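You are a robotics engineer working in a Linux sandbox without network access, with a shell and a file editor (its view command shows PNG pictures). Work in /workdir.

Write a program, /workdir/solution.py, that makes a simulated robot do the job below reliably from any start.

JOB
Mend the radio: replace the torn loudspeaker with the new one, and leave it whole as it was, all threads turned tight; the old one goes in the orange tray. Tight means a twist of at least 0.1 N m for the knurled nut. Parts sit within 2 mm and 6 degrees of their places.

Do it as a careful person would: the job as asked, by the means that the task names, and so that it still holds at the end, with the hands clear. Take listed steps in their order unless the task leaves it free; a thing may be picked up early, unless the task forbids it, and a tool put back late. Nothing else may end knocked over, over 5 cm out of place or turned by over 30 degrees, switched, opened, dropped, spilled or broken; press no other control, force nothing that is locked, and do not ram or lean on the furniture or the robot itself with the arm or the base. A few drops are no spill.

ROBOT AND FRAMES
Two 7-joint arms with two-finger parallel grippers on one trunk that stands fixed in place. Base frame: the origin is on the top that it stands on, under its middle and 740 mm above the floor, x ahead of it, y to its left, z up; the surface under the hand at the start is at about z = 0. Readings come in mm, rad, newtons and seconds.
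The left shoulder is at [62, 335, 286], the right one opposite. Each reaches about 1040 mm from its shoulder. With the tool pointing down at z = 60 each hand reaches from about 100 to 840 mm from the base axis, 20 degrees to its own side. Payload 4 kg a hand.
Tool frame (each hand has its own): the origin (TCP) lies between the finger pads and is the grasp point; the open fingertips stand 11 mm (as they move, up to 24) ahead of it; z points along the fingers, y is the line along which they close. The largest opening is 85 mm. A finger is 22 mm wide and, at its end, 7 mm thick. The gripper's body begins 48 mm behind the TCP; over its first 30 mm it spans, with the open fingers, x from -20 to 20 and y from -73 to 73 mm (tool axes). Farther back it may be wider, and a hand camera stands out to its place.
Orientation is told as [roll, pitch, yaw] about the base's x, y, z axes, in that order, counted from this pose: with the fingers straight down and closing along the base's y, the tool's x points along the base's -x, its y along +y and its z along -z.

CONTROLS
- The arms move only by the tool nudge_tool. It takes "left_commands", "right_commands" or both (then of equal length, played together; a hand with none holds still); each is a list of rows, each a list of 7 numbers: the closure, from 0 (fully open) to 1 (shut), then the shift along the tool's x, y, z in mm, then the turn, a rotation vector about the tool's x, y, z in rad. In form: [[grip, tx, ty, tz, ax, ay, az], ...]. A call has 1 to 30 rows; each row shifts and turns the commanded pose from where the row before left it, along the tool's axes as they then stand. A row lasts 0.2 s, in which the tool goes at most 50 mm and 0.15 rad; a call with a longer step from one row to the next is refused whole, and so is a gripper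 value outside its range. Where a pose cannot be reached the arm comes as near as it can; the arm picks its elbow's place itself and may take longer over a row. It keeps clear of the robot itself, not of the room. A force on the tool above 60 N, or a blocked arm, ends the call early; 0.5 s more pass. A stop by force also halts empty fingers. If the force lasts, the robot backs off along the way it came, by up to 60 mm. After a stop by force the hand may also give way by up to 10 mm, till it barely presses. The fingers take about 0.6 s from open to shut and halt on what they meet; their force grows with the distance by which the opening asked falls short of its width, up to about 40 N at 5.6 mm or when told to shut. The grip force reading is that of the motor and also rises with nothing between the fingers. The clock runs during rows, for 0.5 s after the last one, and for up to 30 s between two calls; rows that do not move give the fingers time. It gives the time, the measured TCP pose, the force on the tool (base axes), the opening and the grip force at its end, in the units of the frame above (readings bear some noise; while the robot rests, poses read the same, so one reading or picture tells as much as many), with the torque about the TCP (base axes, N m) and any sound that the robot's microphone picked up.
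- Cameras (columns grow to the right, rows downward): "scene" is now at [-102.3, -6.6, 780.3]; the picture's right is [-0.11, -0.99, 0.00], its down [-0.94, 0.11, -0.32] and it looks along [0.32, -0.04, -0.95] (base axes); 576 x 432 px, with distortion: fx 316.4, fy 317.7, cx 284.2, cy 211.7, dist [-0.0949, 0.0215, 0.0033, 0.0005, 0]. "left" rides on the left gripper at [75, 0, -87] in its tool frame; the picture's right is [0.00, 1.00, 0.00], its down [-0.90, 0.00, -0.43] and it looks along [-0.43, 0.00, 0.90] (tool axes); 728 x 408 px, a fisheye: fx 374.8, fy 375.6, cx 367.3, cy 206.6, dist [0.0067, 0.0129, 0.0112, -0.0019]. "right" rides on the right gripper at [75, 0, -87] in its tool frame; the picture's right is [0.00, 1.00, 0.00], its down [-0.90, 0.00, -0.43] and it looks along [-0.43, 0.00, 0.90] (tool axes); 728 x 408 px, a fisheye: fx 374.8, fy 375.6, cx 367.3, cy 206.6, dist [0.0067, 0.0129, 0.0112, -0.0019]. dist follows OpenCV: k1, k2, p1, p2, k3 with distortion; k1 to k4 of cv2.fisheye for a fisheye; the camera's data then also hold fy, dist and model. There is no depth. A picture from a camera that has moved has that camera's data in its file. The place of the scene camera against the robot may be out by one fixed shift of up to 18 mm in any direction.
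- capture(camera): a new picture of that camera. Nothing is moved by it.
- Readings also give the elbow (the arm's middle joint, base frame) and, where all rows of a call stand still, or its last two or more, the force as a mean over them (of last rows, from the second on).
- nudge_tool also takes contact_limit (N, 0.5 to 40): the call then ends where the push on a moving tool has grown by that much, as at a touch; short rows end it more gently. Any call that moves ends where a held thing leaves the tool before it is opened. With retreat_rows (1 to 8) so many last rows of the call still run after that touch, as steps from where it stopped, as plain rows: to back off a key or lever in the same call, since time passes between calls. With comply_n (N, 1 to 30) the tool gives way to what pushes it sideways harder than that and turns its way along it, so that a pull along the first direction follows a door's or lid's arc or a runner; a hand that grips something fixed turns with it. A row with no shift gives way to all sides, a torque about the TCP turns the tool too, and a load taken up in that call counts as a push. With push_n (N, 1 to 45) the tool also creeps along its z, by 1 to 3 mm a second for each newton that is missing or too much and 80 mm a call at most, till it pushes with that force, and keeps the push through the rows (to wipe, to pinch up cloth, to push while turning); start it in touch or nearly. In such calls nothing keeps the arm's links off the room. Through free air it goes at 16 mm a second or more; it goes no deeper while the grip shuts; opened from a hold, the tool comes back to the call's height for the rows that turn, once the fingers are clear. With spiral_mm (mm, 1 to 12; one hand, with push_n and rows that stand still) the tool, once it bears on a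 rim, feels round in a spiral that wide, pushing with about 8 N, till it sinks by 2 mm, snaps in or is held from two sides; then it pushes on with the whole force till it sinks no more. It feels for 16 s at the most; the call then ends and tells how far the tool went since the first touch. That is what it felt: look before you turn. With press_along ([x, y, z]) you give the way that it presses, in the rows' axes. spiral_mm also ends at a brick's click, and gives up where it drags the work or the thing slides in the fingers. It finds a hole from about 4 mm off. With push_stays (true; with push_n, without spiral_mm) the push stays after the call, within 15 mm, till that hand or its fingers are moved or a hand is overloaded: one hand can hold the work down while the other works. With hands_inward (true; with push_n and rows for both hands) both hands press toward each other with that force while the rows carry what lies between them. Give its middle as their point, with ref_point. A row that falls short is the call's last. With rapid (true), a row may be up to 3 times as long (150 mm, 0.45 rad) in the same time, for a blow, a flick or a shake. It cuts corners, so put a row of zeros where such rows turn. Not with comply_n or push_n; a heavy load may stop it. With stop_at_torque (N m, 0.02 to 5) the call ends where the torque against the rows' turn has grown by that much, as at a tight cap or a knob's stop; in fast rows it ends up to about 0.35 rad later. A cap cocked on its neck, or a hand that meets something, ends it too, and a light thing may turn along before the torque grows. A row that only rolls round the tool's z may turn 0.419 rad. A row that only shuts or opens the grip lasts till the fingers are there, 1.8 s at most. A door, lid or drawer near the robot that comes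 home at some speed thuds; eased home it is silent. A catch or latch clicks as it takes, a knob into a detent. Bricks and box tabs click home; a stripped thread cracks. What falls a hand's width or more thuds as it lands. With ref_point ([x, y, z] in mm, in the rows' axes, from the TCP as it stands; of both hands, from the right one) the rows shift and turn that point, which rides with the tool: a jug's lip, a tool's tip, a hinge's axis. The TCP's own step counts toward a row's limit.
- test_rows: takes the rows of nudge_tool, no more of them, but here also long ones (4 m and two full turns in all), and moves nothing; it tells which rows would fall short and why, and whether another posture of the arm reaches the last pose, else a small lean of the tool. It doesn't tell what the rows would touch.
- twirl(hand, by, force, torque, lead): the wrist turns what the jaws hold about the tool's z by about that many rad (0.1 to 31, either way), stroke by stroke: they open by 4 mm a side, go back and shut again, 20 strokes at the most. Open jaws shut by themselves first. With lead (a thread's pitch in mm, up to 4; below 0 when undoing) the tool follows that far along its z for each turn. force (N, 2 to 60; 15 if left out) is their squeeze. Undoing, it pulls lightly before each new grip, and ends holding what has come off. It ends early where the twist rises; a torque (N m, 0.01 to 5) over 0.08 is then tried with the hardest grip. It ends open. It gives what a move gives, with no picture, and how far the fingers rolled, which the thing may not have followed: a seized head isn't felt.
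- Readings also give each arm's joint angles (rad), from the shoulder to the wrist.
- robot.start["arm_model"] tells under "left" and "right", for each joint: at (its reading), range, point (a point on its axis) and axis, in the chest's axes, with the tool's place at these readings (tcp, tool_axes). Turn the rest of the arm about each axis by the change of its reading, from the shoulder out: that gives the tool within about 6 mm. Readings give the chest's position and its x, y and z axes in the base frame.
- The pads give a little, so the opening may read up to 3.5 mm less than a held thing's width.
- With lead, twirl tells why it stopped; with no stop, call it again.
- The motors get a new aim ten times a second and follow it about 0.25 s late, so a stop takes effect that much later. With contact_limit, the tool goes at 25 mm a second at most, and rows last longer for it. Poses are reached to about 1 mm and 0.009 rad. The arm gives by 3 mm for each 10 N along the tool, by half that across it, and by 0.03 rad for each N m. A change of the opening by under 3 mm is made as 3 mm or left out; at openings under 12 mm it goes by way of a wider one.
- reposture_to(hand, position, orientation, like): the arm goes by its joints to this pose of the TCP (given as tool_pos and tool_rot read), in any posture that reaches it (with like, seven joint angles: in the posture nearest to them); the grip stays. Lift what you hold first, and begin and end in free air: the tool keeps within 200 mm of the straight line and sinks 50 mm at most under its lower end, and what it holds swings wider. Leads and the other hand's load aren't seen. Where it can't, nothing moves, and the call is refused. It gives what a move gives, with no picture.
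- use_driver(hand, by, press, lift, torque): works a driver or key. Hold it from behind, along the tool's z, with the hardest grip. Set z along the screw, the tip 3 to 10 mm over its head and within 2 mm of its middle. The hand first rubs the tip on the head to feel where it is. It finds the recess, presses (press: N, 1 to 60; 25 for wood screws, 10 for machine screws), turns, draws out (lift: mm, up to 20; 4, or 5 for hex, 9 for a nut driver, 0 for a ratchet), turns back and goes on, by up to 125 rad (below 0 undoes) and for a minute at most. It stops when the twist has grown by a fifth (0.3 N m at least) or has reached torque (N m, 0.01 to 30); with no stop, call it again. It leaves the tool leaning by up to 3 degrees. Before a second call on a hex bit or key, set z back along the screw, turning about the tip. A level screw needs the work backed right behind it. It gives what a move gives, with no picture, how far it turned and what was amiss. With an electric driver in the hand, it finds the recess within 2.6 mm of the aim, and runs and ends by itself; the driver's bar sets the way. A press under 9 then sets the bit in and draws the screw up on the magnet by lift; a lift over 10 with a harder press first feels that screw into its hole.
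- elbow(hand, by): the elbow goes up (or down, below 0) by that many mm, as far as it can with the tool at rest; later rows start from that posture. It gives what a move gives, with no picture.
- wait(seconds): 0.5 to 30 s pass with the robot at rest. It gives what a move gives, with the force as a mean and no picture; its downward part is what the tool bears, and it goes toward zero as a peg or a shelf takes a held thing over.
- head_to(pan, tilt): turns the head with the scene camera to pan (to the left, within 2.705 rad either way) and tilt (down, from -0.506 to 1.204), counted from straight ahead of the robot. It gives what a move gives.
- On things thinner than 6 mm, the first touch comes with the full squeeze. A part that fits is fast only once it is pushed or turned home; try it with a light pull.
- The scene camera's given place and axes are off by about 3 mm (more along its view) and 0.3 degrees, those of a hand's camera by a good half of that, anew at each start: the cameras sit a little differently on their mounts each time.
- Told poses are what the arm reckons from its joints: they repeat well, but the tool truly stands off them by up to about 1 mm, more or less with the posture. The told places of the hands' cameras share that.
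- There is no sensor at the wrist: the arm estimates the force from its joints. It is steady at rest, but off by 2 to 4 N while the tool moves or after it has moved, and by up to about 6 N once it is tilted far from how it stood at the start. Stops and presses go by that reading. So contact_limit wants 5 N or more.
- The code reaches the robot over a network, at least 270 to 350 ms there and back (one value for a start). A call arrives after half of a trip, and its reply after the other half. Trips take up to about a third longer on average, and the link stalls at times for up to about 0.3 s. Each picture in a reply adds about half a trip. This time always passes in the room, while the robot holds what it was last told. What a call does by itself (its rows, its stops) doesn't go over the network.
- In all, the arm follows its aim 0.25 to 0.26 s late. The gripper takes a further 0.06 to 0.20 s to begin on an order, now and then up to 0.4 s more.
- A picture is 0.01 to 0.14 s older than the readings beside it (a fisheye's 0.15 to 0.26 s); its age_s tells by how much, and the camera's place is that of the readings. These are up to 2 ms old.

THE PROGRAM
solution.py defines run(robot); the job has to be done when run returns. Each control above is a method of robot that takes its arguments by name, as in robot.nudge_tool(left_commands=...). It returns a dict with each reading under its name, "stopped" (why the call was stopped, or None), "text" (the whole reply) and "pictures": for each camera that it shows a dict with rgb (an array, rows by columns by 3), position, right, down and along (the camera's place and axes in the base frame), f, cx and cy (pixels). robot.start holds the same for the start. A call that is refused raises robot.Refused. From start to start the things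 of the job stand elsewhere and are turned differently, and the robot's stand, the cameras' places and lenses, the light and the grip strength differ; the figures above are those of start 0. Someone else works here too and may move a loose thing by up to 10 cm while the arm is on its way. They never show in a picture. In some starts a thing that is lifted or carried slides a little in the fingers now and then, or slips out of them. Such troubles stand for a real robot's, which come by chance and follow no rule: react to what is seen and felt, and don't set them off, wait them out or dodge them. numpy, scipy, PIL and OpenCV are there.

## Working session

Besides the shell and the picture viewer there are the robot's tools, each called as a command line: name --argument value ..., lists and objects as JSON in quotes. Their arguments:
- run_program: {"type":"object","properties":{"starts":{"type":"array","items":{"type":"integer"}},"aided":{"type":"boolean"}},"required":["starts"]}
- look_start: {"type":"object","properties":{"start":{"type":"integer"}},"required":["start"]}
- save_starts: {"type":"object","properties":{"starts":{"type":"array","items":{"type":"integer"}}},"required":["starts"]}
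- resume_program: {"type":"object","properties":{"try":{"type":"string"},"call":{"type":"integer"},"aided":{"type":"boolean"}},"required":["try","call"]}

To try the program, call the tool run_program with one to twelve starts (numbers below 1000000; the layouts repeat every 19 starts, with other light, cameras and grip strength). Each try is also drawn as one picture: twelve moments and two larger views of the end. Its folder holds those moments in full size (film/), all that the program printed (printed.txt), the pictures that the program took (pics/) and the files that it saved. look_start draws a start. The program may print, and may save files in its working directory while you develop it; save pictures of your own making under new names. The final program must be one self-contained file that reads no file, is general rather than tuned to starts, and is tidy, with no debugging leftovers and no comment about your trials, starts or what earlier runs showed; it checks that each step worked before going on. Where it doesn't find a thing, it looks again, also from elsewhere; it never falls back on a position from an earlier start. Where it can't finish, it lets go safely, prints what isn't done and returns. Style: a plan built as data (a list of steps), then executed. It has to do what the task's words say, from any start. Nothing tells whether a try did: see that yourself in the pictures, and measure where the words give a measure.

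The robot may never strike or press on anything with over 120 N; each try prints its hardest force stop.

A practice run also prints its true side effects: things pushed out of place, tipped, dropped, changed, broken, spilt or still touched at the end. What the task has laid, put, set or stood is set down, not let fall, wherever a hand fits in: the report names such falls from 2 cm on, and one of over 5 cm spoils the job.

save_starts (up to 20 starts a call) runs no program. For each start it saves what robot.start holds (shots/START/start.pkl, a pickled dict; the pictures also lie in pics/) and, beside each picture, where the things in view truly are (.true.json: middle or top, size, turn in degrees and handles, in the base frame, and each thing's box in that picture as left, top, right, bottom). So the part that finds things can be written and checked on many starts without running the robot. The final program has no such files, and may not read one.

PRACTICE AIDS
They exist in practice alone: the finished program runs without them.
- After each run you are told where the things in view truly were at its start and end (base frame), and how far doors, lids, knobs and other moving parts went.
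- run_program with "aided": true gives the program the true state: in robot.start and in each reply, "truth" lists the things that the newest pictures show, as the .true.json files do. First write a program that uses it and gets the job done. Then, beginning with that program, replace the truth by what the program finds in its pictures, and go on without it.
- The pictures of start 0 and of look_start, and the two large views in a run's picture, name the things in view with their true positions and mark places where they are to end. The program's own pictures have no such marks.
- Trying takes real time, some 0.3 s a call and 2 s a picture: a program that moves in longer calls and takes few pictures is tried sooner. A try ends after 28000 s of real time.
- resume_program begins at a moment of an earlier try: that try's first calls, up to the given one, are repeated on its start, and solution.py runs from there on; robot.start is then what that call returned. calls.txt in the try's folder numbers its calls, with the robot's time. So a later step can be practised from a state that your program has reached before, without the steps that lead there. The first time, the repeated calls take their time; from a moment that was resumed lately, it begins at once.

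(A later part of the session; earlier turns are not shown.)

```bash
cd /workdir; cat src/c_*.py
```

```text
# ---------------------------------------------------------------- what the things look like
# An outline is rows of [x, y, z, nx, ny, contrast, side]: points on a thing's edges with their
# outward normals. The contrast is 1 where the inside is brighter, -1 where it is darker and 0 where
# it may be either. Some edges show only on the side that is near to the camera, or far from it.

NEAR, FAR = 1, -1


def edge(a, b, normal, contrast=0, side=0, step=5.0):
    count = max(2, round(math.dist(a, b) / step))
    share = (np.arange(count)[:, None] + 0.5) / count
    points = np.array(a, float) * (1 - share) + np.array(b, float) * share
    return np.c_[points, np.tile([*normal, contrast, side], (count, 1))]


def circle(radius, z, contrast=0, side=0, x=0.0, count=32):
    angles = np.arange(count) * 2 * math.pi / count
    normals = np.c_[np.cos(angles), np.sin(angles)]
    return np.c_[normals * radius + (x, 0), np.full(count, z), normals, np.tile([contrast, side], (count, 1))]


def rectangle(length, width, z, contrast=0, side=0, x=0.0, y=0.0, corner=1.0, step=5.0):
    a, b = length / 2, width / 2
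    rows = [edge((corner - a, s * b, z), (a - corner, s * b, z), (0, s), contrast, side, step) for s in (-1, 1)]
    rows += [edge((s * a, corner - b, z), (s * a, b - corner, z), (s, 0), contrast, side, step / 2) for s in (-1, 1)]
    return np.vstack(rows) + (x, y, 0, 0, 0, 0, 0)


def placed(outline, place):
    turn = turn_z(place[3])
    return np.c_[outline[:, :3] @ turn.T + place[:3], outline[:, 3:5] @ turn[:2, :2].T, outline[:, 5:]]


def ear(end):
    return np.vstack([edge((end * 28, s * 6.15, 3.8), (end * 37.5, s * 6.15, 3.8), (0, s), step=1.6) for s in (-1, 1)]
                     + [edge((end * 39.1, -4.5, 4), (end * 39.1, 4.5, 4), (end, 0), step=1.2),
                        circle(2.1, 4, -1, x=end * 33, count=12)])


def in_sight(rows, eye):
    """Which of the edges show from that point."""
    return rows[:, 6] * (np.sum((eye - rows[:, :3])[:, :2] * rows[:, 3:5], 1) - 15) >= 0


def unit(vectors):
    return vectors / (np.linalg.norm(vectors, axis=1)[:, None] + 1e-9)


class Lathe:
    """A turned form, given by rows of [radius, height above its waist] from the bottom up."""

    def __init__(self, *profile):
        self.profile = np.array(profile, float)
        self.rims = np.vstack([circle(radius, z, count=round(8 + radius)) for radius, z in profile])
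        self.hull = self.rims[:, :3]

    def edges(self, waist, frame, eye):
        eye = (eye - waist) @ frame
        lines = [np.c_[self.hull, -self.rims[:, 4], self.rims[:, 3], 0 * self.rims[:, 2]]]
        for (r0, z0), (r1, z1) in zip(self.profile, self.profile[1:]):
            cosine = (r0 + (r1 - r0) * (eye[2] - z0) / max(z1 - z0, 1e-6)) / math.hypot(*eye[:2])
            for way in (-1, 1) if abs(cosine) < 1 and z1 > z0 + 3 else ():
                out = heading(math.atan2(eye[1], eye[0]) + way * math.acos(cosine))
                a, b = np.r_[out * r0, z0], np.r_[out * r1, z1]
                points = edge(a, b, (0, 0), step=2.0)[:, :3]
                lines.append(np.c_[points, np.tile(b - a, (len(points), 1))])
        points, tangents = np.hsplit(np.vstack(lines), 2)
        rays = unit(eye - points)
        x, y, z = np.moveaxis(points + np.geomspace(1, 40, 12)[:, None, None] * rays, -1, 0)
        shown = np.all(np.hypot(x, y) > np.interp(z, *self.profile.T[::-1], left=0, right=0) - 0.2, 0)
        normals = unit((np.cross(rays, tangents)[shown] @ frame.T)[:, :2])
        return np.c_[points[shown] @ frame.T + waist, normals, np.zeros((len(normals), 2))]


class Plate:
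    """A flat form, given by an outline and the height of its waist in that."""

    def __init__(self, outline, waist):
        self.rows = outline - (0, 0, waist, 0, 0, 0, 0)
        self.hull = np.vstack([self.rows[:, :3], self.rows[:, :3] * (1, 1, 0) - (0, 0, waist)])

    def edges(self, waist, frame, eye):
        rows = self.rows[in_sight(self.rows, (eye - waist) @ frame)]
        return np.c_[rows[:, :3] @ frame.T + waist, unit(rows[:, 3:5] @ frame[:2, :2].T), rows[:, 5:]]


@dataclass(frozen=True, eq=False)
class Tilted:
    """The outline of a form that has these axes, with its waist so high above its place."""
    form: object
    frame: np.ndarray
    waist: float

    def edges(self, place, eye):
        return self.form.edges(place[:3] + (0, 0, self.waist), turn_z(place[3]) @ self.frame, eye)


@dataclass(frozen=True, eq=False)
class Thing:
    name: str
    length: float
    width: float          # what the fingers close on
    height: float
    corner: float         # radius of its corners, seen from above
    outline: object       # rows of edges, or a tilted form
    period: float = 0.0   # the turn after which it looks the same; 0 if it is round
    keyed: bool = False   # whether it has to go back turned as it was
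    end: int = 0          # the shaft that it belongs on
    seat: float = 0.0     # height of its underside in the radio
    entry: float = 0.0    # height of its underside where it may first touch on its way in
    proud: float = 2.0    # how far above its seat it may come to a stop and still be in
    bite: float = 0.0     # height of the fingertips above its underside in a grip
    gape: float = 12.0    # by how much the fingers open wider to take or leave it
    play: float = 5.0     # by how much the fingers may be closer than its width and still hold it
    sure: float = 0.55    # the least score of a sighting that is believed wherever it lies
    tint: tuple = ()      # the range of its colour's warmth against the table's, if it is told by that
    waist: float = 0.0    # height of the point about which it is turned
    form: object = None   # a lathe, if it is turned
    tip: float = 0.0      # by how much it has tipped over
    upright: object = None   # what it is when it stands, if it does not
    righted: object = None   # what it is once it has been turned up by one stage, if it rests tipped over

    @property
    def kind(self):
        return self.upright or self

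    @property
    def askew(self):
        return bool(self.upright and not self.righted)


SHAFTS = {-1: "volume", 1: "tuning"}
SHAFT, SHAFT_TOP = 70.0, 58.0
THREAD_TOP, THREAD_PITCH = 42.0, 1.0
CASE_TOP, PANEL_TOP, KNOB_TOP = 22.0, 36.0, 64.0
TRAY_FLOOR = 4.0
LEAFLET_LEAN = 157.0

KNOBS = {end: Thing(f"{name} knob", 24, 24, 16, 12, np.vstack([
    circle(8.1, 16, 1), circle(11.7, 14.3, side=FAR, count=24), circle(11.6, 0, side=NEAR, count=24)]),
    keyed=True, end=end, seat=48, entry=SHAFT_TOP, proud=3.5, bite=2.5, sure=0.42, waist=8,
    form=Lathe((3, -8), (11.8, -8), (11.7, 6.3), (8.1, 8)))
    for end, name in SHAFTS.items()}
NUTS = {end: Thing(f"{name} nut", 20.6, 19.4, 8, 9.7, np.vstack([
    circle(9.4, 8.3), circle(4.45, 8.3, count=16), circle(9.5, 0, side=NEAR, count=16)]),
    end=end, seat=PANEL_TOP, entry=SHAFT_TOP, bite=1.8, sure=0.44, waist=4,
    form=Lathe((4.4, -4), (9.6, -4), (9.6, 4), (4.4, 4))) for end, name in SHAFTS.items()}
PANEL = Thing("front panel", 190, 58, 14, 9, np.vstack([
    rectangle(190, 58, 14, corner=10), circle(21.3, 14, -1, count=24),
    rectangle(26.8, 46.2, 14, -1, x=40.9, step=4)]),
    2 * math.pi, True, seat=22, entry=SHAFT_TOP - 10, bite=3.0, waist=7)
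RING = Thing("clamp ring with the grille", 78, 50.4, 12, 22, np.vstack([
    ear(-1), ear(1), circle(24.9, 6, side=FAR, count=24), circle(19.9, 12.3, side=NEAR, count=24)]),
    math.pi, True, seat=27, entry=36, bite=-1.1, play=0.9, waist=2)
BARE_RING = replace(RING, name="clamp ring", height=4, play=5.0, sure=0.48, outline=np.vstack([
    ear(-1), ear(1), circle(25.1, 4, side=FAR), circle(25.1, 0, side=NEAR),
    circle(20.1, 4, side=NEAR), circle(20.1, 0, side=FAR)]))
GRILLE = Thing("grille", 40, 40, 11, 20, np.vstack([circle(19.9, 11.3, count=48), circle(24.4, 5)]),
               seat=28, entry=36, proud=1.8, bite=6.0, sure=0.42, waist=7,
               form=Lathe((19.5, -7), (19.5, -4), (24.4, -4), (24.4, -2), (19.9, -2), (19.9, 4.3)))
OLD_SPEAKER, NEW_SPEAKER = (Thing(f"{age} loudspeaker", 46, 46, 23, 23, np.vstack([
    circle(19.8, 23, -1, count=48), circle(23, 23, side=FAR, count=32)]),
    seat=4, entry=16, proud=4.0, bite=16.5, gape=7.0, sure=0.42, waist=21,
    form=Lathe((13, -21), (13.5, -11.5), (23, -3.7), (23, 2), (19.8, 2))) for age in ("torn", "new"))
RADIO = Thing("radio", 190, 58, 39, 9, np.vstack([
    rectangle(190, 58, 21.8, corner=10, step=8), rectangle(190, 58, 0, side=NEAR, corner=10, step=12),
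    rectangle(185.7, 53.7, 21.8, -1, corner=10, step=10), rectangle(20.3, 22.4, 20, 1, x=50, y=-2, step=3),
    edge((-40, -20, 5.6), (-40, 20, 5.6), (1, 0), step=2),
    *[circle(radius, z, x=end * SHAFT, count=count) for end in SHAFTS for radius, z, count in ((8.15, 34, 28), (1.9, 58, 8))]]),
    2 * math.pi, True, bite=9.0)
SOCKET = np.vstack([circle(15, 10.5, count=24), *[rectangle(7.7, 3.6, 13, 1, x=end * 19, corner=0.3, step=2) for end in SHAFTS]])
TRAY = Thing("orange tray", 110, 90, 26, 8, np.vstack([
    rectangle(110, 90, 25.6, side=FAR, corner=8), rectangle(109.5, 89.5, 3, side=NEAR, corner=8)]),
    math.pi, sure=0.42, tint=(0.45, 9.0))
TRAY_RIM = rectangle(104.4, 84.4, 25.6, -1, corner=8)
LEAFLET = Thing("leaflet", 420, 195, 265, 0, np.vstack([
    edge((-205, 0, 0), (205, 0, 0), (0, -1), step=12),
    edge((-205, LEAFLET_LEAN, 265), (205, LEAFLET_LEAN, 265), (0, 1), step=24),
    *[edge((s * 210, LEAFLET_LEAN * k - 5, 265 * k), (s * 210, LEAFLET_LEAN * k + 5, 265 * k), (s, 0))
      for s in (-1, 1) for k in np.linspace(0.05, 0.95, 8)]]), 2 * math.pi, tint=(0.045, 0.4))


def form_of(thing):
    return thing.form or Plate(thing.outline, thing.waist)


def tip_of(frame):
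    return math.acos(np.clip(frame[2, 2], -1, 1))


def tilted(part, frame, **traits):
    """The part as it lies with these axes."""
    heights = form_of(part).hull @ frame[2]
    return replace(part, outline=Tilted(form_of(part), frame, -heights.min()), height=np.ptp(heights),
                   waist=-heights.min(), tip=tip_of(frame), period=2 * math.pi, keyed=True, upright=part, **traits)


def leant(pitch, roll=0.0):
    return Rotation.from_rotvec([roll, pitch, 0], degrees=True).as_matrix()


def rests_of(thing):
    """The thing upright, and as it may rest when it has tipped over."""
    shapes = [thing]
    for tip in RESTING_TIPS.get(thing, ()):
        shapes.append(tilted(thing, leant(tip), bite=0.0, righted=shapes[-1]))
    return shapes


def slants_of(part):
    """A choice of the ways in which the part may lie propped up on something."""
    if part.form:
        return [tilted(part, leant(tip)) for tip in (22, 44, 75, 115, 150)]
    pitches = (-21, -14, -7, 0, 7, 14, 21) if part is PANEL else (0, 15, 30)
    return [tilted(part, leant(pitch, roll)) for pitch in pitches for roll in (-20, 0, 20) if pitch or roll]


RESTING_TIPS = {**dict.fromkeys(KNOBS.values(), (90, 180)), **dict.fromkeys(NUTS.values(), (90,)),
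                **dict.fromkeys((OLD_SPEAKER, NEW_SPEAKER), (60, 90, 180))}
```

```bash
cd /workdir; cat src/d_*.py
```

```text
# ---------------------------------------------------------------- seeing

@dataclass
class Sighting:
    place: np.ndarray
    score: float = 0.0    # share of the edges in view that the picture bears out
    seen: float = 0.0     # share of the edges that are in view


@dataclass
class Attitude:
    """Where a part's waist is and how its axes lie."""
    waist: np.ndarray
    frame: np.ndarray
    score: float = 0.0


def weakest_share(normals, weights):
    """The share that the weights give of these edges, in the direction that they fix the least."""
    whole = normals.T @ normals + 0.01 * np.eye(2)
    return float(np.linalg.eigvals(np.linalg.solve(whole, normals.T * weights @ normals)).real.min())


def best_change(effect, offset, clarity, grain, pixels, stiffness, pull=0.0):
    """The change that moves edges by their offsets, ignoring those far off, and how well each bears it out."""
    change = np.zeros(len(stiffness))
    for scale in (pixels / 2, pixels / 4, 0.6, 0.6):
        weight = clarity / (1 + ((offset - effect @ change) / (scale * grain)) ** 2)
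        change = np.linalg.solve(effect.T * weight @ effect + stiffness, effect.T * weight @ offset + pull)
    return change, clarity * np.exp(-((offset - effect @ change) / (0.25 + grain)) ** 2)


class View:
    """A picture with its camera, and the part of it that is not hidden."""

    def __init__(self, picture, shift):
        self.picture, self.on_hand = picture, picture["model"] == "fisheye"
        self.rgb = picture["rgb"].astype(np.float32)
        self.origin = np.array(picture["position"], float) + shift
        self.axes = np.array([picture["right"], picture["down"], picture["along"]], float).T
        self.clear = np.zeros(self.rgb.shape[:2], np.uint8)
        self.clear[3:-3, 3:-3] = 1

    def project(self, points):
        p, k = self.picture, self.picture["dist"]
        x, y, z = np.moveaxis((points - self.origin) @ self.axes, -1, 0)
        if self.on_hand:
            r = np.hypot(x, y) + 1e-9
            t = np.minimum(np.arctan2(r, z), 1.6)
            s = t * (1 + k[0] * t ** 2 + k[1] * t ** 4 + k[2] * t ** 6 + k[3] * t ** 8) / r
            u, v = x * s, y * s
        else:
            z = np.maximum(z, np.hypot(x, y) / 1.8 + 1e-9)
            a, b = x / z, y / z
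            r2 = a * a + b * b
            s = 1 + k[0] * r2 + k[1] * r2 ** 2 + k[4] * r2 ** 3
            u = a * s + 2 * k[2] * a * b + k[3] * (r2 + 2 * a * a)
            v = b * s + k[2] * (r2 + 2 * b * b) + 2 * k[3] * a * b
        return np.stack([p["cx"] + p["f"] * u, p["cy"] + p["fy"] * v], -1).astype(np.float32)

    def sample(self, image, points, how=cv2.INTER_LINEAR):
        """The image's values at a table of points."""
        return cv2.remap(image, self.project(points), None, how)

    def grain(self, point):
        """The size of a pixel at that point, in mm."""
        return np.linalg.norm(point - self.origin) / self.picture["f"]

    def hiding(self, spheres=(), hulls=()):
        """A copy of the view that is blind behind these spheres and convex bodies."""
        view = copy.copy(self)
        view.clear = self.clear.copy()
        shapes = [np.concatenate([np.linspace(a, b, 6) for a, b in itertools.combinations(h, 2)]) for h in hulls]
        for *centre, radius in spheres:
            ray = centre - self.origin
            distance = np.linalg.norm(ray)
            if distance > radius + 12 and ray @ self.axes[:, 2] > 0:
                u = np.cross(ray, self.axes[:, 0] + self.axes[:, 1] / 3)
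                u /= np.linalg.norm(u)
                rim = RIM @ [u, np.cross(ray / distance, u)]
                shapes.append(centre + rim * radius / math.sqrt(1 - (radius / distance) ** 2))
        for points in shapes:
            ahead = points[(points - self.origin) @ self.axes[:, 2] > 0]
            if len(ahead) > 2:
                cv2.fillConvexPoly(view.clear, cv2.convexHull(self.project(ahead).round().astype(np.int32)), 0)
        return view

    def tinted(self, low, high):
        """A copy of the view in which what is well lit and by so much warmer than the table is white."""
        red, green, blue = np.moveaxis(np.log(cv2.GaussianBlur(self.rgb, (0, 0), 0.8) + 8), -1, 0)
        grid = np.stack(np.meshgrid(np.arange(-50, 230, 5.0), np.arange(-280, 280, 5.0), [0.0]), -1)[:, :, 0]
        clear = self.shows(grid)
        light, warmth = (image - np.median(self.sample(image, grid)[clear]) for image in (green, red - blue))
        soft = 0.03 + abs(low) / 2
        match = np.clip(np.minimum(warmth - low, high - warmth) / soft + 0.5, 0, 1) * np.clip(4 * light + 4, 0, 1)
        match = cv2.morphologyEx(match, cv2.MORPH_OPEN, np.ones((3, 3), np.uint8))
        match = cv2.morphologyEx(match, cv2.MORPH_CLOSE, cv2.getStructuringElement(cv2.MORPH_ELLIPSE, (7, 7)))
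        view = copy.copy(self)
        view.rgb = np.dstack([60 + 180 * match] * 3).astype(np.float32)
        return view

    def facing(self, outline, place):
        """The edges that face the camera when the outline is at that place."""
        if isinstance(outline, Tilted):
            return outline.edges(place, self.origin)
        rows = placed(outline, place)
        return rows[in_sight(rows, self.origin)]

    def shows(self, points):
        return self.sample(self.clear, points, cv2.INTER_NEAREST) > 0

    def edge_fields(self, image, centre, z, cell, half):
        """How edges lie in the picture as seen from above at height z: two signed and two unsigned fields."""
        steps = np.arange(-half, half + 1) * cell
        grid = np.stack([*np.meshgrid(centre[0] + steps, centre[1] + steps, indexing="ij"),
                         np.full((len(steps),) * 2, z)], -1)
        flat = self.sample(image, grid)
        clear = cv2.erode(self.sample(self.clear, grid, cv2.INTER_NEAREST), np.ones((3, 3), np.uint8))
        gx, gy = (cv2.Sobel(flat, -1, *order, scale=1 / 8) * clear[..., None] for order in ((0, 1), (1, 0)))
        xx, yy, xy = (gx * gx).mean(2), (gy * gy).mean(2), (gx * gy).mean(2)
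        power = xx + yy + 0.035 ** 2
        size = np.sqrt(power)
        return [gx.mean(2) / size, gy.mean(2) / size, (xx - yy) / power, 2 * xy / power, clear.astype(np.float32)]

    def search(self, outline, place, reach, yaws):
        """The few places within reach of that one where the outline matches best."""
        patterns = [self.facing(outline, np.r_[place[:3], yaw]) - (*place[:2], 0, 0, 0, 0, 0) for yaw in yaws]
        for rows in patterns if isinstance(outline, Tilted) else ():
            rows[:, 2] = 3 * np.round(rows[:, 2] / 3)
        x, y, heights = np.vstack(patterns)[:, :3].T
        radius, grain = np.hypot(x, y).max(), self.grain(place[:3])
        cell = max(1.2 * grain, radius / 90, reach / 130)
        span = math.ceil(reach / cell)
        half = span + math.ceil(radius / cell) + 1
        image = np.log(cv2.GaussianBlur(self.rgb, (0, 0), 0.6 * cell / grain) + 14)
        fields = {z: self.edge_fields(image, place, z, cell, half) for z in np.unique(heights)}
        best = np.full((2 * span + 1,) * 2, -1.0, np.float32)
        best_yaw = np.zeros(best.shape)
        for yaw, rows in zip(yaws, patterns):
            total, seen = np.zeros_like(best), np.zeros_like(best)
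            for x, y, z, nx, ny, contrast, _ in rows.tolist():
                i, j = half - span + round(x / cell), half - span + round(y / cell)
                gx, gy, along, across, clear = (f[i:i + len(best), j:j + len(best)] for f in fields[z])
                if contrast:
                    total -= contrast * nx * gx + contrast * ny * gy
                else:
                    total += (nx * nx - ny * ny) * along + 2 * nx * ny * across
                seen += clear
            total /= np.maximum(seen, 0.6 * len(rows), dtype=np.float32)
            best_yaw[total > best] = yaw
            best = np.maximum(best, total)
        places = []
        while len(places) < 5 and best.max() > 0.1:
            i, j = np.unravel_index(best.argmax(), best.shape)
            places.append(np.array([place[0] + (i - span) * cell, place[1] + (j - span) * cell,
                                    place[2], best_yaw[i, j]]))
            cv2.circle(best, (int(j), int(i)), max(3, round(min(radius, reach) / 4 / cell)), -1.0, -1)
        return places

    def guesses(self, thing, outline, place, reach, twist):
        """Likely places of the thing within that reach and twist; a tipped lathe is sought patch by patch."""
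        twist = min(twist, thing.period / 2)
        steps = math.ceil(twist * thing.length / 2 / max(2.5 * self.grain(place[:3]), reach / 40))
        yaws = place[3] + np.linspace(-twist, twist, 2 * steps + 1)
        tiles = (-2, 0, 2) if thing.tip and thing.form and reach > 60 else (0,)
        reach /= len(tiles)
        return [guess for i, j in itertools.product(tiles, tiles)
                for guess in self.search(outline, place + (i * reach, j * reach, 0, 0), reach, yaws)]

    def edge_offsets(self, rows, grain, window):
        """For each edge, how far along its normal the picture shows it, and how clearly (0 to 1)."""
        step = grain / 2
        t = np.arange(-round(window / step) - 4, round(window / step) + 5) * step
        normal = np.c_[rows[:, 3:5], np.zeros(len(rows))]
        line = rows[:, None, :3] + normal[:, None] * t[None, :, None]
        aside = np.cross(normal, (0, 0, grain))[:, None]
        left, middle, right = (gaussian_filter1d(self.sample(self.rgb, line + s * aside, cv2.INTER_CUBIC), 1.1, 1)
                               for s in (-1, 0, 1))
        profile = (left + middle + right) / 3
        slope = 2 * np.gradient(profile, axis=1)
        strength = np.where(rows[:, 5:6] == 0, np.sqrt((slope ** 2).mean(2)), -rows[:, 5:6] * slope.mean(2))
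        before, here, after = strength[:, 3:-5], strength[:, 4:-4], strength[:, 5:-3]
        peaks = np.where((here >= before) & (here > after), np.maximum(here, 0), 0)
        pick = np.arange(len(rows)), (np.sqrt(peaks) * np.exp(-(t[4:-4] / window) ** 2)).argmax(1)
        bend = np.minimum(before[pick] - 2 * here[pick] + after[pick], -1e-6)
        offset = t[4:-4][pick[1]] + step * np.clip((before[pick] - after[pick]) / (2 * bend), -0.5, 0.5)
        sideways = np.sqrt((((right - left) / 2) ** 2).mean(2))[:, 4:-4][pick]
        noise = 1.5 + 0.02 * profile.mean(2)[:, 4:-4][pick]
        return offset, peaks[pick] ** 2 / (peaks[pick] ** 2 + 2 * sideways ** 2 + noise ** 2)

    def effects(self, rows, pivot):
        """How far each edge seems to move along its normal for a shift along, and a turn about, each axis."""
        ray = rows[:, :3] - self.origin
        normals = np.c_[rows[:, 3:5], np.sum(ray[:, :2] * rows[:, 3:5], 1) / -ray[:, 2]]
        return np.c_[normals, np.cross(rows[:, :3] - pivot, normals)]

    def fit(self, outline, place, turns=True, give=0.0):
        """Pull the outline onto the picture's edges; its height may give by about so many mm."""
        place, level = np.array(place, float), place[2]
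        grain = self.grain(np.r_[place[:2], np.median(self.facing(outline, place)[:, 2])])
        stiffness = np.diag([0.02, 0.02, 1 / (give ** 2 + 1e-9), 0.02 if turns else 1e12])
        for pixels in (5, 4, 3, 2.5, 2.5):
            whole = self.facing(outline, place)
            seen = self.shows(whole[None, :, :3])[0]
            if seen.sum() < 8:
                return Sighting(place)
            rows = whole[seen]
            offset, clarity = self.edge_offsets(rows, grain, pixels * grain)
            change, support = best_change(self.effects(rows, place[:3])[:, [0, 1, 2, 5]], offset, clarity, grain,
                                          pixels, stiffness, stiffness[2] * (level - place[2]))
            place += change * (1, 1, give > 0, turns)
        return Sighting(place, weakest_share(rows[:, 3:5], support), weakest_share(whole[:, 3:5], seen))

    def best_match(self, thing, outline, place, reach, twist):
        """The most convincing fit of the outline within that reach and twist of the place."""
        view, pattern, by_tint = self, outline, thing.tint and not self.on_hand
        if by_tint:
            view, pattern = self.tinted(*thing.tint), thing.outline * (1, 1, 1, 1, 1, 0, 1) + (0, 0, 0, 0, 0, 1, 0)
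        give = 2.0 if self.on_hand and thing.period and not thing.upright else 0.0
        fits = [self.fit(outline, guess, thing.period > 0, give)
                for guess in view.guesses(thing, pattern, place, reach, twist)]
        fits = [replace(fit, place=np.r_[fit.place[:2], place[2], fit.place[3]]) for fit in fits
                if abs(fit.place[2] - place[2]) < 2.5 + 2 * give]
        for fit in fits if by_tint else ():
            points = placed(outline, fit.place)[None, :, :3]
            points = 0.8 * points + 0.2 * points.mean(1)
            inside = self.sample(view.rgb, points)[self.shows(points)]
            fit.score *= np.sum(inside > 110) / max(inside.size, 1)
        return max(fits, key=lambda fit: fit.score * min(1.0, fit.seen / 0.5), default=Sighting(place))


def fit_freely(views, form, start):
    """Pull a form, which may lie in any way, onto the edges in one picture or several."""
    waist, frame = start.waist, start.frame
    stiffness = np.diag([0.02, 0.02, 0.02 if len(views) > 1 else 0.5, 20, 20, 20])
    for pixels in (6, 5, 4, 3, 2.5, 2.5):
        tables, hidden = [], []
        for view in views:
            whole, grain = form.edges(waist, frame, view.origin), view.grain(waist)
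            rows = whole[view.shows(whole[None, :, :3])[0]] if len(whole) else whole
            if len(rows) > 8 + 0.3 * len(whole):
                tables.append(np.c_[view.effects(rows, waist), np.transpose(view.edge_offsets(rows, grain, pixels * grain)),
                                    np.full(len(rows), grain)])
                hidden.append(len(whole) - len(rows))
        if len(tables) < min(2, len(views)):
            return Attitude(waist, frame)
        table = np.vstack(tables)
        change, support = best_change(table[:, :6], *table[:, 6:].T, pixels, stiffness)
        waist, frame = waist + change[:3], Rotation.from_rotvec(change[3:]).as_matrix() @ frame
    return Attitude(waist, frame, weakest_share(table[:, :2], support) * min(1.0, len(table) / (len(table) + sum(hidden)) / 0.7))


RIM = np.array([heading(a) for a in np.arange(14) * 2 * math.pi / 14])
```

```bash
cd /workdir; cat src/e_*.py src/g_*.py
```

```text
# ---------------------------------------------------------------- where the things are

FINGER_WIDTH = 22.0


def solids_of(thing, place):
    solids = [box(place, place[3], thing.length, thing.width, place[2], place[2] + thing.height, thing.corner)]
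    if thing is RADIO:
        solids += [drum(place[:2] + heading(place[3]) * end * SHAFT, 12, 0, KNOB_TOP) for end in SHAFTS]
    return solids


def spheres_of(thing):
    """Spheres round the thing's sides, in its own frame."""
    radius = min(thing.height / 2, thing.width / 2.9)
    a, b = thing.length / 2 - radius, thing.width / 2 - radius
    ring = [(a, b, radius), (-a, b, radius), (-a, -b, radius), (a, -b, radius)]
    centres = np.vstack([rod(ring[i - 1], ring[i], 1.6 * radius)[1:, :3] for i in range(4)])
    knobs = [(end * SHAFT, 0, KNOB_TOP - 6, 6) for end in SHAFTS if thing is RADIO]
    return np.vstack([np.c_[centres, np.full(len(centres), radius)], *knobs])


def in_frame_of(place, points):
    return (np.asarray(points)[..., :3] - place[:3]) @ turn_z(place[3])


def gap_to_leaflet(spheres, place):
    """The leaflet is a wedge: its place is the middle of its foot, and it leans back toward its own y."""
    along, back, up = np.moveaxis(in_frame_of(place, spheres), -1, 0)
    ahead = (up * LEAFLET_LEAN - back * LEAFLET.height) / math.hypot(LEAFLET_LEAN, LEAFLET.height)
    across = np.max([ahead, -back, back - LEAFLET.width, up - LEAFLET.height], 0)
    beside = np.abs(along) - LEAFLET.length / 2
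    gap = np.hypot(np.maximum(across, 0), np.maximum(beside, 0)) + np.minimum(np.maximum(across, beside), 0)
    return (gap - spheres[..., 3]).min(1)


def apart(thing, a, b):
    """How far the thing's farthest point is from one of two places to the other."""
    return math.dist(a[:2], b[:2]) + (abs(wrap(a[3] - b[3])) * thing.length / 2 if thing.period else 0)


@dataclass(frozen=True)
class World:
    """What is known of the things."""
    places: dict         # of those that stand loose, and spots booked for those that are fitted
    fitted: frozenset    # the parts that sit in the radio
    span: tuple = ()     # from which x to which the table reaches

    def seat(self, part):
        radio = self.places[RADIO]
        return np.array([*(radio[:2] + heading(radio[3]) * part.end * SHAFT), part.seat, radio[3]])

    def landing(self, part):
        """Where the part comes to rest when it is put in; a nut gets as far as its thread."""
        seat = self.seat(part)
        return np.r_[seat[:2], THREAD_TOP, seat[3]] if part in NUTS.values() else seat

    def place(self, thing):
        return self.seat(thing) if thing in self.fitted else self.places[thing]

    def lifting(self, thing):
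        places = {other: place for other, place in self.places.items() if other not in SHAPES[thing]}
        return replace(self, places=places, fitted=self.fitted - {thing})

    def setting(self, thing, place):
        return self.lifting(thing).booking(thing, np.array(place, float))

    def booking(self, part, place):
        return replace(self, places={**self.places, part: place})

    def unbooked(self):
        return replace(self, places={thing: place for thing, place in self.places.items() if thing not in self.fitted})

    def fitting(self, part):
        return replace(self.lifting(part), fitted=self.fitted | {part})

    def bearer(self, place):
        """The radio or the tray, if the place is in or on it."""
        for thing in (RADIO, TRAY):
            if thing in self.places and place[2] > 1:
                along, across, _ = np.abs(in_frame_of(self.places[thing], place))
                if along < thing.length / 2 and across < thing.width / 2:
                    return thing
        return None

    def floor(self, xy):
        """The height of what a thing would stand on at that point."""
        radio = PANEL_TOP if PANEL in self.fitted else CASE_TOP
        return {RADIO: radio, TRAY: TRAY_FLOOR, None: 0.0}[self.bearer(np.r_[xy[:2], TRAY_FLOOR])]

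    def shafts(self):
        return [drum(self.seat(nut), 12 if nut in self.fitted else 4.5, 0, KNOB_TOP) for nut in NUTS.values()]

    def discarded(self):
        return any(self.bearer(self.places[shape]) is TRAY for shape in SHAPES[OLD_SPEAKER] if shape in self.places)

    def strays(self):
        """The parts that lie tipped over, or loose on the radio or in the tray, where they don't belong."""
        return [thing for thing, place in self.unbooked().places.items() if (thing.tip or self.bearer(place))
                and not (thing in SHAPES[OLD_SPEAKER] and self.discarded())]

    def solids(self, without=()):
        if LEAFLET not in self.places:
            return [box((0, 0), 0, 2000, 2000, 0, LEAFLET.height + 20)]
        return [solid for thing, place in self.places.items() if thing not in (LEAFLET, *without)
                for solid in solids_of(thing, place)]

    def hulls(self, without=()):
        """Corners of the loose things, which may hide others."""
        hulls = [corners(solid) for thing, place in self.unbooked().places.items()
                 if thing not in (LEAFLET, *without) for solid in solids_of(thing, place)]
        if LEAFLET in self.places and LEAFLET not in without:
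            hulls.append(placed(LEAFLET.outline, self.places[LEAFLET])[:, :3][::4])
        return hulls

    def outline(self, thing):
        """The edges that the thing shows; those of the radio depend on what sits in it."""
        if thing is not RADIO:
            return np.vstack([TRAY.outline, TRAY_RIM]) if thing is TRAY else thing.outline
        if PANEL not in self.fitted:
            return RADIO.outline if self.fitted & {OLD_SPEAKER, NEW_SPEAKER} else np.vstack([RADIO.outline, SOCKET])
        tops = [part for end in SHAFTS for part in [part for part in (KNOBS[end], NUTS[end]) if part in self.fitted][:1]]
        return np.vstack([placed(part.outline, (part.end * SHAFT, 0, part.seat, 0)) for part in (PANEL, *tops)])


@dataclass(frozen=True, eq=False)
class Hold:
    """How a thing sits in a hand that is tilted about the line along which its fingers close."""
    thing: Thing
    offset: np.ndarray   # of the thing's place from the TCP, in axes that turn with the tool's yaw
    turn: float = 0.0    # the tool's yaw less the thing's
    tilt: float = 0.0

    @staticmethod
    def meant(thing, tilt=0.0, shift=0.0, turn=0.0):
        """The hold with that tilt, and with the thing's middle that far along the pads."""
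        depth = tip_depth(thing.width)
        bite = max(thing.bite, min(thing.bite, 2.0) + FINGER_WIDTH / 2 * abs(math.sin(tilt)))
        shift += math.copysign(6.0, tilt) * (bite > thing.bite)
        offset = np.array([shift - depth * math.sin(tilt), 0, -bite - depth * math.cos(tilt)])
        return Hold(thing, offset, turn, tilt)

    @staticmethod
    def by_waist(thing, tilt, turn):
        """The hold on a tipped thing, with the fingertips as far past its waist as the floor lets them go."""
        past = min(7.0, (thing.waist - 1.5 - FINGER_WIDTH / 2 * abs(math.sin(tilt))) / math.cos(tilt))
        depth = tip_depth(thing.width) - past
        return Hold(thing, np.array([-depth * math.sin(tilt), 0, -depth * math.cos(tilt) - thing.waist]), turn, tilt)

    def righted(self):
        """The hold as it is once the hand has turned a tipped thing up by one stage."""
        thing, next_stage = self.thing, self.thing.righted
        if not next_stage:
            return self
        by = (next_stage.tip - thing.tip) * math.cos(self.turn)
        offset = Rotation.from_rotvec([0, by, 0]).apply(self.offset + (0, 0, thing.waist)) - (0, 0, next_stage.waist)
        return Hold(next_stage, offset, self.turn, self.tilt + by)

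    def seen(self, place, pose):
        """The hold as it is when the thing stands at that place with the tool at that pose."""
        return replace(self, offset=in_frame_of(pose, place), turn=pose[3] - place[3])

    def place(self, pose):
        return np.array([*(pose[:3] + turn_z(pose[3]) @ self.offset), pose[3] - self.turn])

    def pose(self, place, yaw):
        x, y, z = place[:3] - turn_z(yaw) @ self.offset
        return pose_of((x, y), z, yaw, self.tilt * heading(yaw))

    def spheres(self):
        """The thing's spheres in the tool's frame."""
        spheres = spheres_of(self.thing)
        centres = spheres[:, :3] @ turn_z(-self.turn if self.thing.period else 0).T + self.offset
        return np.c_[centres @ axes_of(pose_of((0, 0), 0, 0, (self.tilt, 0))), spheres[:, 3]]

    def empty(self):
        return hand_spheres(self.thing.width + self.thing.gape)

    def body(self):
        return np.vstack([self.empty(), self.spheres()])


def holds_for(thing):
    """The ways to hold the thing, the plainest first."""
    if thing.tip:
        by = thing.tip - thing.righted.tip
        return [Hold.by_waist(thing, *style) for tilt in by / 2 + np.array([0, 0.13, 0.26, -0.26, 0.52])
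                if by - 0.8 < tilt < 1.05 for style in ((tilt, 0.0), (tilt - by, math.pi))]
    tilts = np.arange(-3, 4) * 0.15 if thing in (RADIO, PANEL) else np.arange(-5, 6) * 0.15
    shifts = (0, 20, -20, 40, -40, 60, -60, 75, -75) if thing in (RADIO, PANEL) else (0,)
    styles = sorted(itertools.product(tilts, shifts), key=lambda style: 100 * abs(style[0]) + abs(style[1]))
    return [Hold.meant(thing, *style) for style in styles]


# ---------------------------------------------------------------- the robot

class Slipped(Trouble):
    """A thing has left the hand that held it."""

    def __init__(self, thing, place):
        super().__init__(f"the {thing.name} slipped out of the fingers")
        self.thing, self.place = thing, place


def closure(opening):
    return float(np.clip(1 - opening / 85.0, 0, 1))


class Rig:
    """The robot with its latest readings, what its hands hold, and how its cameras are off their places."""

    def __init__(self, robot):
        self.robot, self.reading = robot, robot.start
        chest = np.array(robot.start["chest position"], float)
        self.arms = {hand: Arm(hand, robot.start["arm_model"][hand], chest) for hand in HANDS}
        self.openings = {hand: self.width(hand) for hand in HANDS}
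        self.holds = dict.fromkeys(HANDS)
        self.shifts = {camera: np.zeros(3) for camera in (*HANDS, "scene")}

    def width(self, hand):
        return self.reading[f"{hand}_grip_width"]

    def lift_force(self, hand):
        return self.reading[f"{hand}_wrist_force"][2]

    def joints(self, hand):
        return np.array(self.reading[f"{hand}_joint angles"], float)

    def heard(self, sound):
        return any(line.startswith("heard") and sound in line for line in self.reading["text"].splitlines())

    def pose(self, hand):
        axes = Rotation.from_euler("xyz", self.reading[f"{hand}_tool_rot"]).as_matrix() @ DOWN
        pose = pose_from(self.reading[f"{hand}_tool_pos"], axes)
        about = self.arms[hand].middle_yaw(pose) - SIDE[hand] * self.joints(hand)[6]
        pose[3] = about + wrap(pose[3] - about)
        return pose

    def stance(self, hand):
        hold = self.holds[hand]
        body = (np.vstack([hand_spheres(self.width(hand)), hold.spheres()]) if hold
                else hand_spheres(self.openings[hand]))
        return Stance(self.arms[hand], self.pose(hand), self.joints(hand), body)

    def send(self, hand, rows, **options):
        """Play the rows; tells whether they were stopped."""
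        for i in range(0, len(rows), 30):
            self.reading = self.robot.nudge_tool(**{f"{hand}_commands": rows[i:i + 30]}, **options)
            hold = self.holds[hand]
            if hold and self.width(hand) < hold.thing.width - 5:
                self.holds[hand] = None
                raise Slipped(hold.thing, hold.place(self.pose(hand)))
            if self.reading["stopped"]:
                return True
        return False

    def play(self, hand, poses, **options):
        poses = np.vstack([self.pose(hand), poses])
        axes, grip = axes_of(poses), closure(self.openings[hand])
        shifts = np.einsum("nji,nj->ni", axes[:-1], np.diff(poses[:, :3], axis=0))
        turns = Rotation.from_matrix(axes[:-1].transpose(0, 2, 1) @ axes[1:]).as_rotvec()
        return self.send(hand, [[grip, *row] for row in np.c_[shifts, turns].tolist()], **options)

    def move(self, hand, corners, leeway=4.0):
        """Go along straight legs through free air, halting at each corner; a small miss is made up for."""
        for _ in range(3):
            legs = along(self.pose(hand), corners, 25 if self.holds[hand] else 40, 0.14)
            stopped = self.play(hand, np.vstack([part for leg in legs for part in (leg, leg[-1:])][:-1]))
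            off, askew = np.linalg.norm((self.pose(hand) - corners[-1]).reshape(2, 3), axis=1)
            if stopped or off > 20 or askew > 0.2:
                break
            if off < leeway and askew < 0.06:
                return
            corners = corners[-1:]
        raise Trouble(f"the {hand} hand did not get where it was sent")

    def rise(self, hand, z):
        """Draw the hand back along its tool to that height."""
        pose = self.pose(hand)
        self.move(hand, [backed(pose, z - pose[2])], leeway=15.0)

    def descend(self, hand, goal, beyond=0.0, slow=4.0):
        """Line the tool up with the goal and go down along it to there and beyond, the last stretch slowly.

        Gives how far above the goal the hand touched, or None. A touch that comes early is tried again."""
        for _ in range(3):
            start = self.pose(hand)
            above, near = backed(goal, start[2] - goal[2]), backed(goal, min(slow, start[2] - goal[2]))
            poses = [*along(start, [above, near], 4.5, 0.05), between(near, backed(goal, -beyond), 2.0, 0.05)]
            if not self.play(hand, np.vstack(poses), contact_limit=6.0):
                return None
            if not goal[2] + 2.0 < self.pose(hand)[2] < start[2] - 0.7:
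                break
        return self.pose(hand)[2] - goal[2]

    def draw_up(self, hand, z, slow):
        """Rise to that height, the first stretch slowly; tells whether nothing held the hand back."""
        start = self.pose(hand)
        near, top = backed(start, min(slow, z - start[2])), backed(start, z - start[2])
        poses = np.vstack([between(start, near, 2.5, 0.05), between(near, top, 5.0, 0.05)])
        return not self.play(hand, poses, contact_limit=16.0) and self.lift_force(hand) > -11

    def push(self, hand, force, rows=4):
        self.send(hand, [[closure(self.openings[hand]), 0, 0, 0, 0, 0, 0]] * rows, push_n=force)

    def jaws(self, hand, opening):
        self.openings[hand] = opening
        self.send(hand, [[closure(opening), 0, 0, 0, 0, 0, 0]])

    def let_go(self, hand):
        gape = self.holds[hand].thing.gape if self.holds[hand] else Thing.gape
        self.holds[hand] = None
        self.jaws(hand, self.width(hand) + gape)

    def reposture(self, hand, stance):
        self.reading = self.robot.reposture_to(hand=hand, position=stance.pose[:3].tolist(), like=stance.joints.tolist(),
                                               orientation=[0.0, 0.0, float(wrap(stance.pose[3]))])

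    def lift_elbow(self, hand):
        """Bring back up an elbow that has swung out to a side; tells whether it had."""
        swung = abs(self.joints(hand)[2]) > 0.5
        if swung:
            self.reading = self.robot.elbow(hand=hand, by=150)
        return swung

    def turn_head(self, pan):
        self.reading = self.robot.head_to(pan=pan, tilt=1.204)

    def view(self, camera):
        """A new picture, blind where the robot is in it."""
        shift = self.shifts[camera] if camera == "scene" else axes_of(self.pose(camera)) @ self.shifts[camera]
        view = View(self.robot.capture(camera=camera)["pictures"][camera], shift)
        arms = [replace(self.stance(hand), body=hand_spheres(self.width(hand))).spheres() for hand in HANDS]
        held = [corners(solids_of(hold.thing, hold.place(self.pose(hand)))[0])
                for hand, hold in self.holds.items() if hold and hand != camera]
        return view.hiding(np.vstack([*arms, MAST[:-1]]), [corners(solid) for solid in STAND] + held)
```

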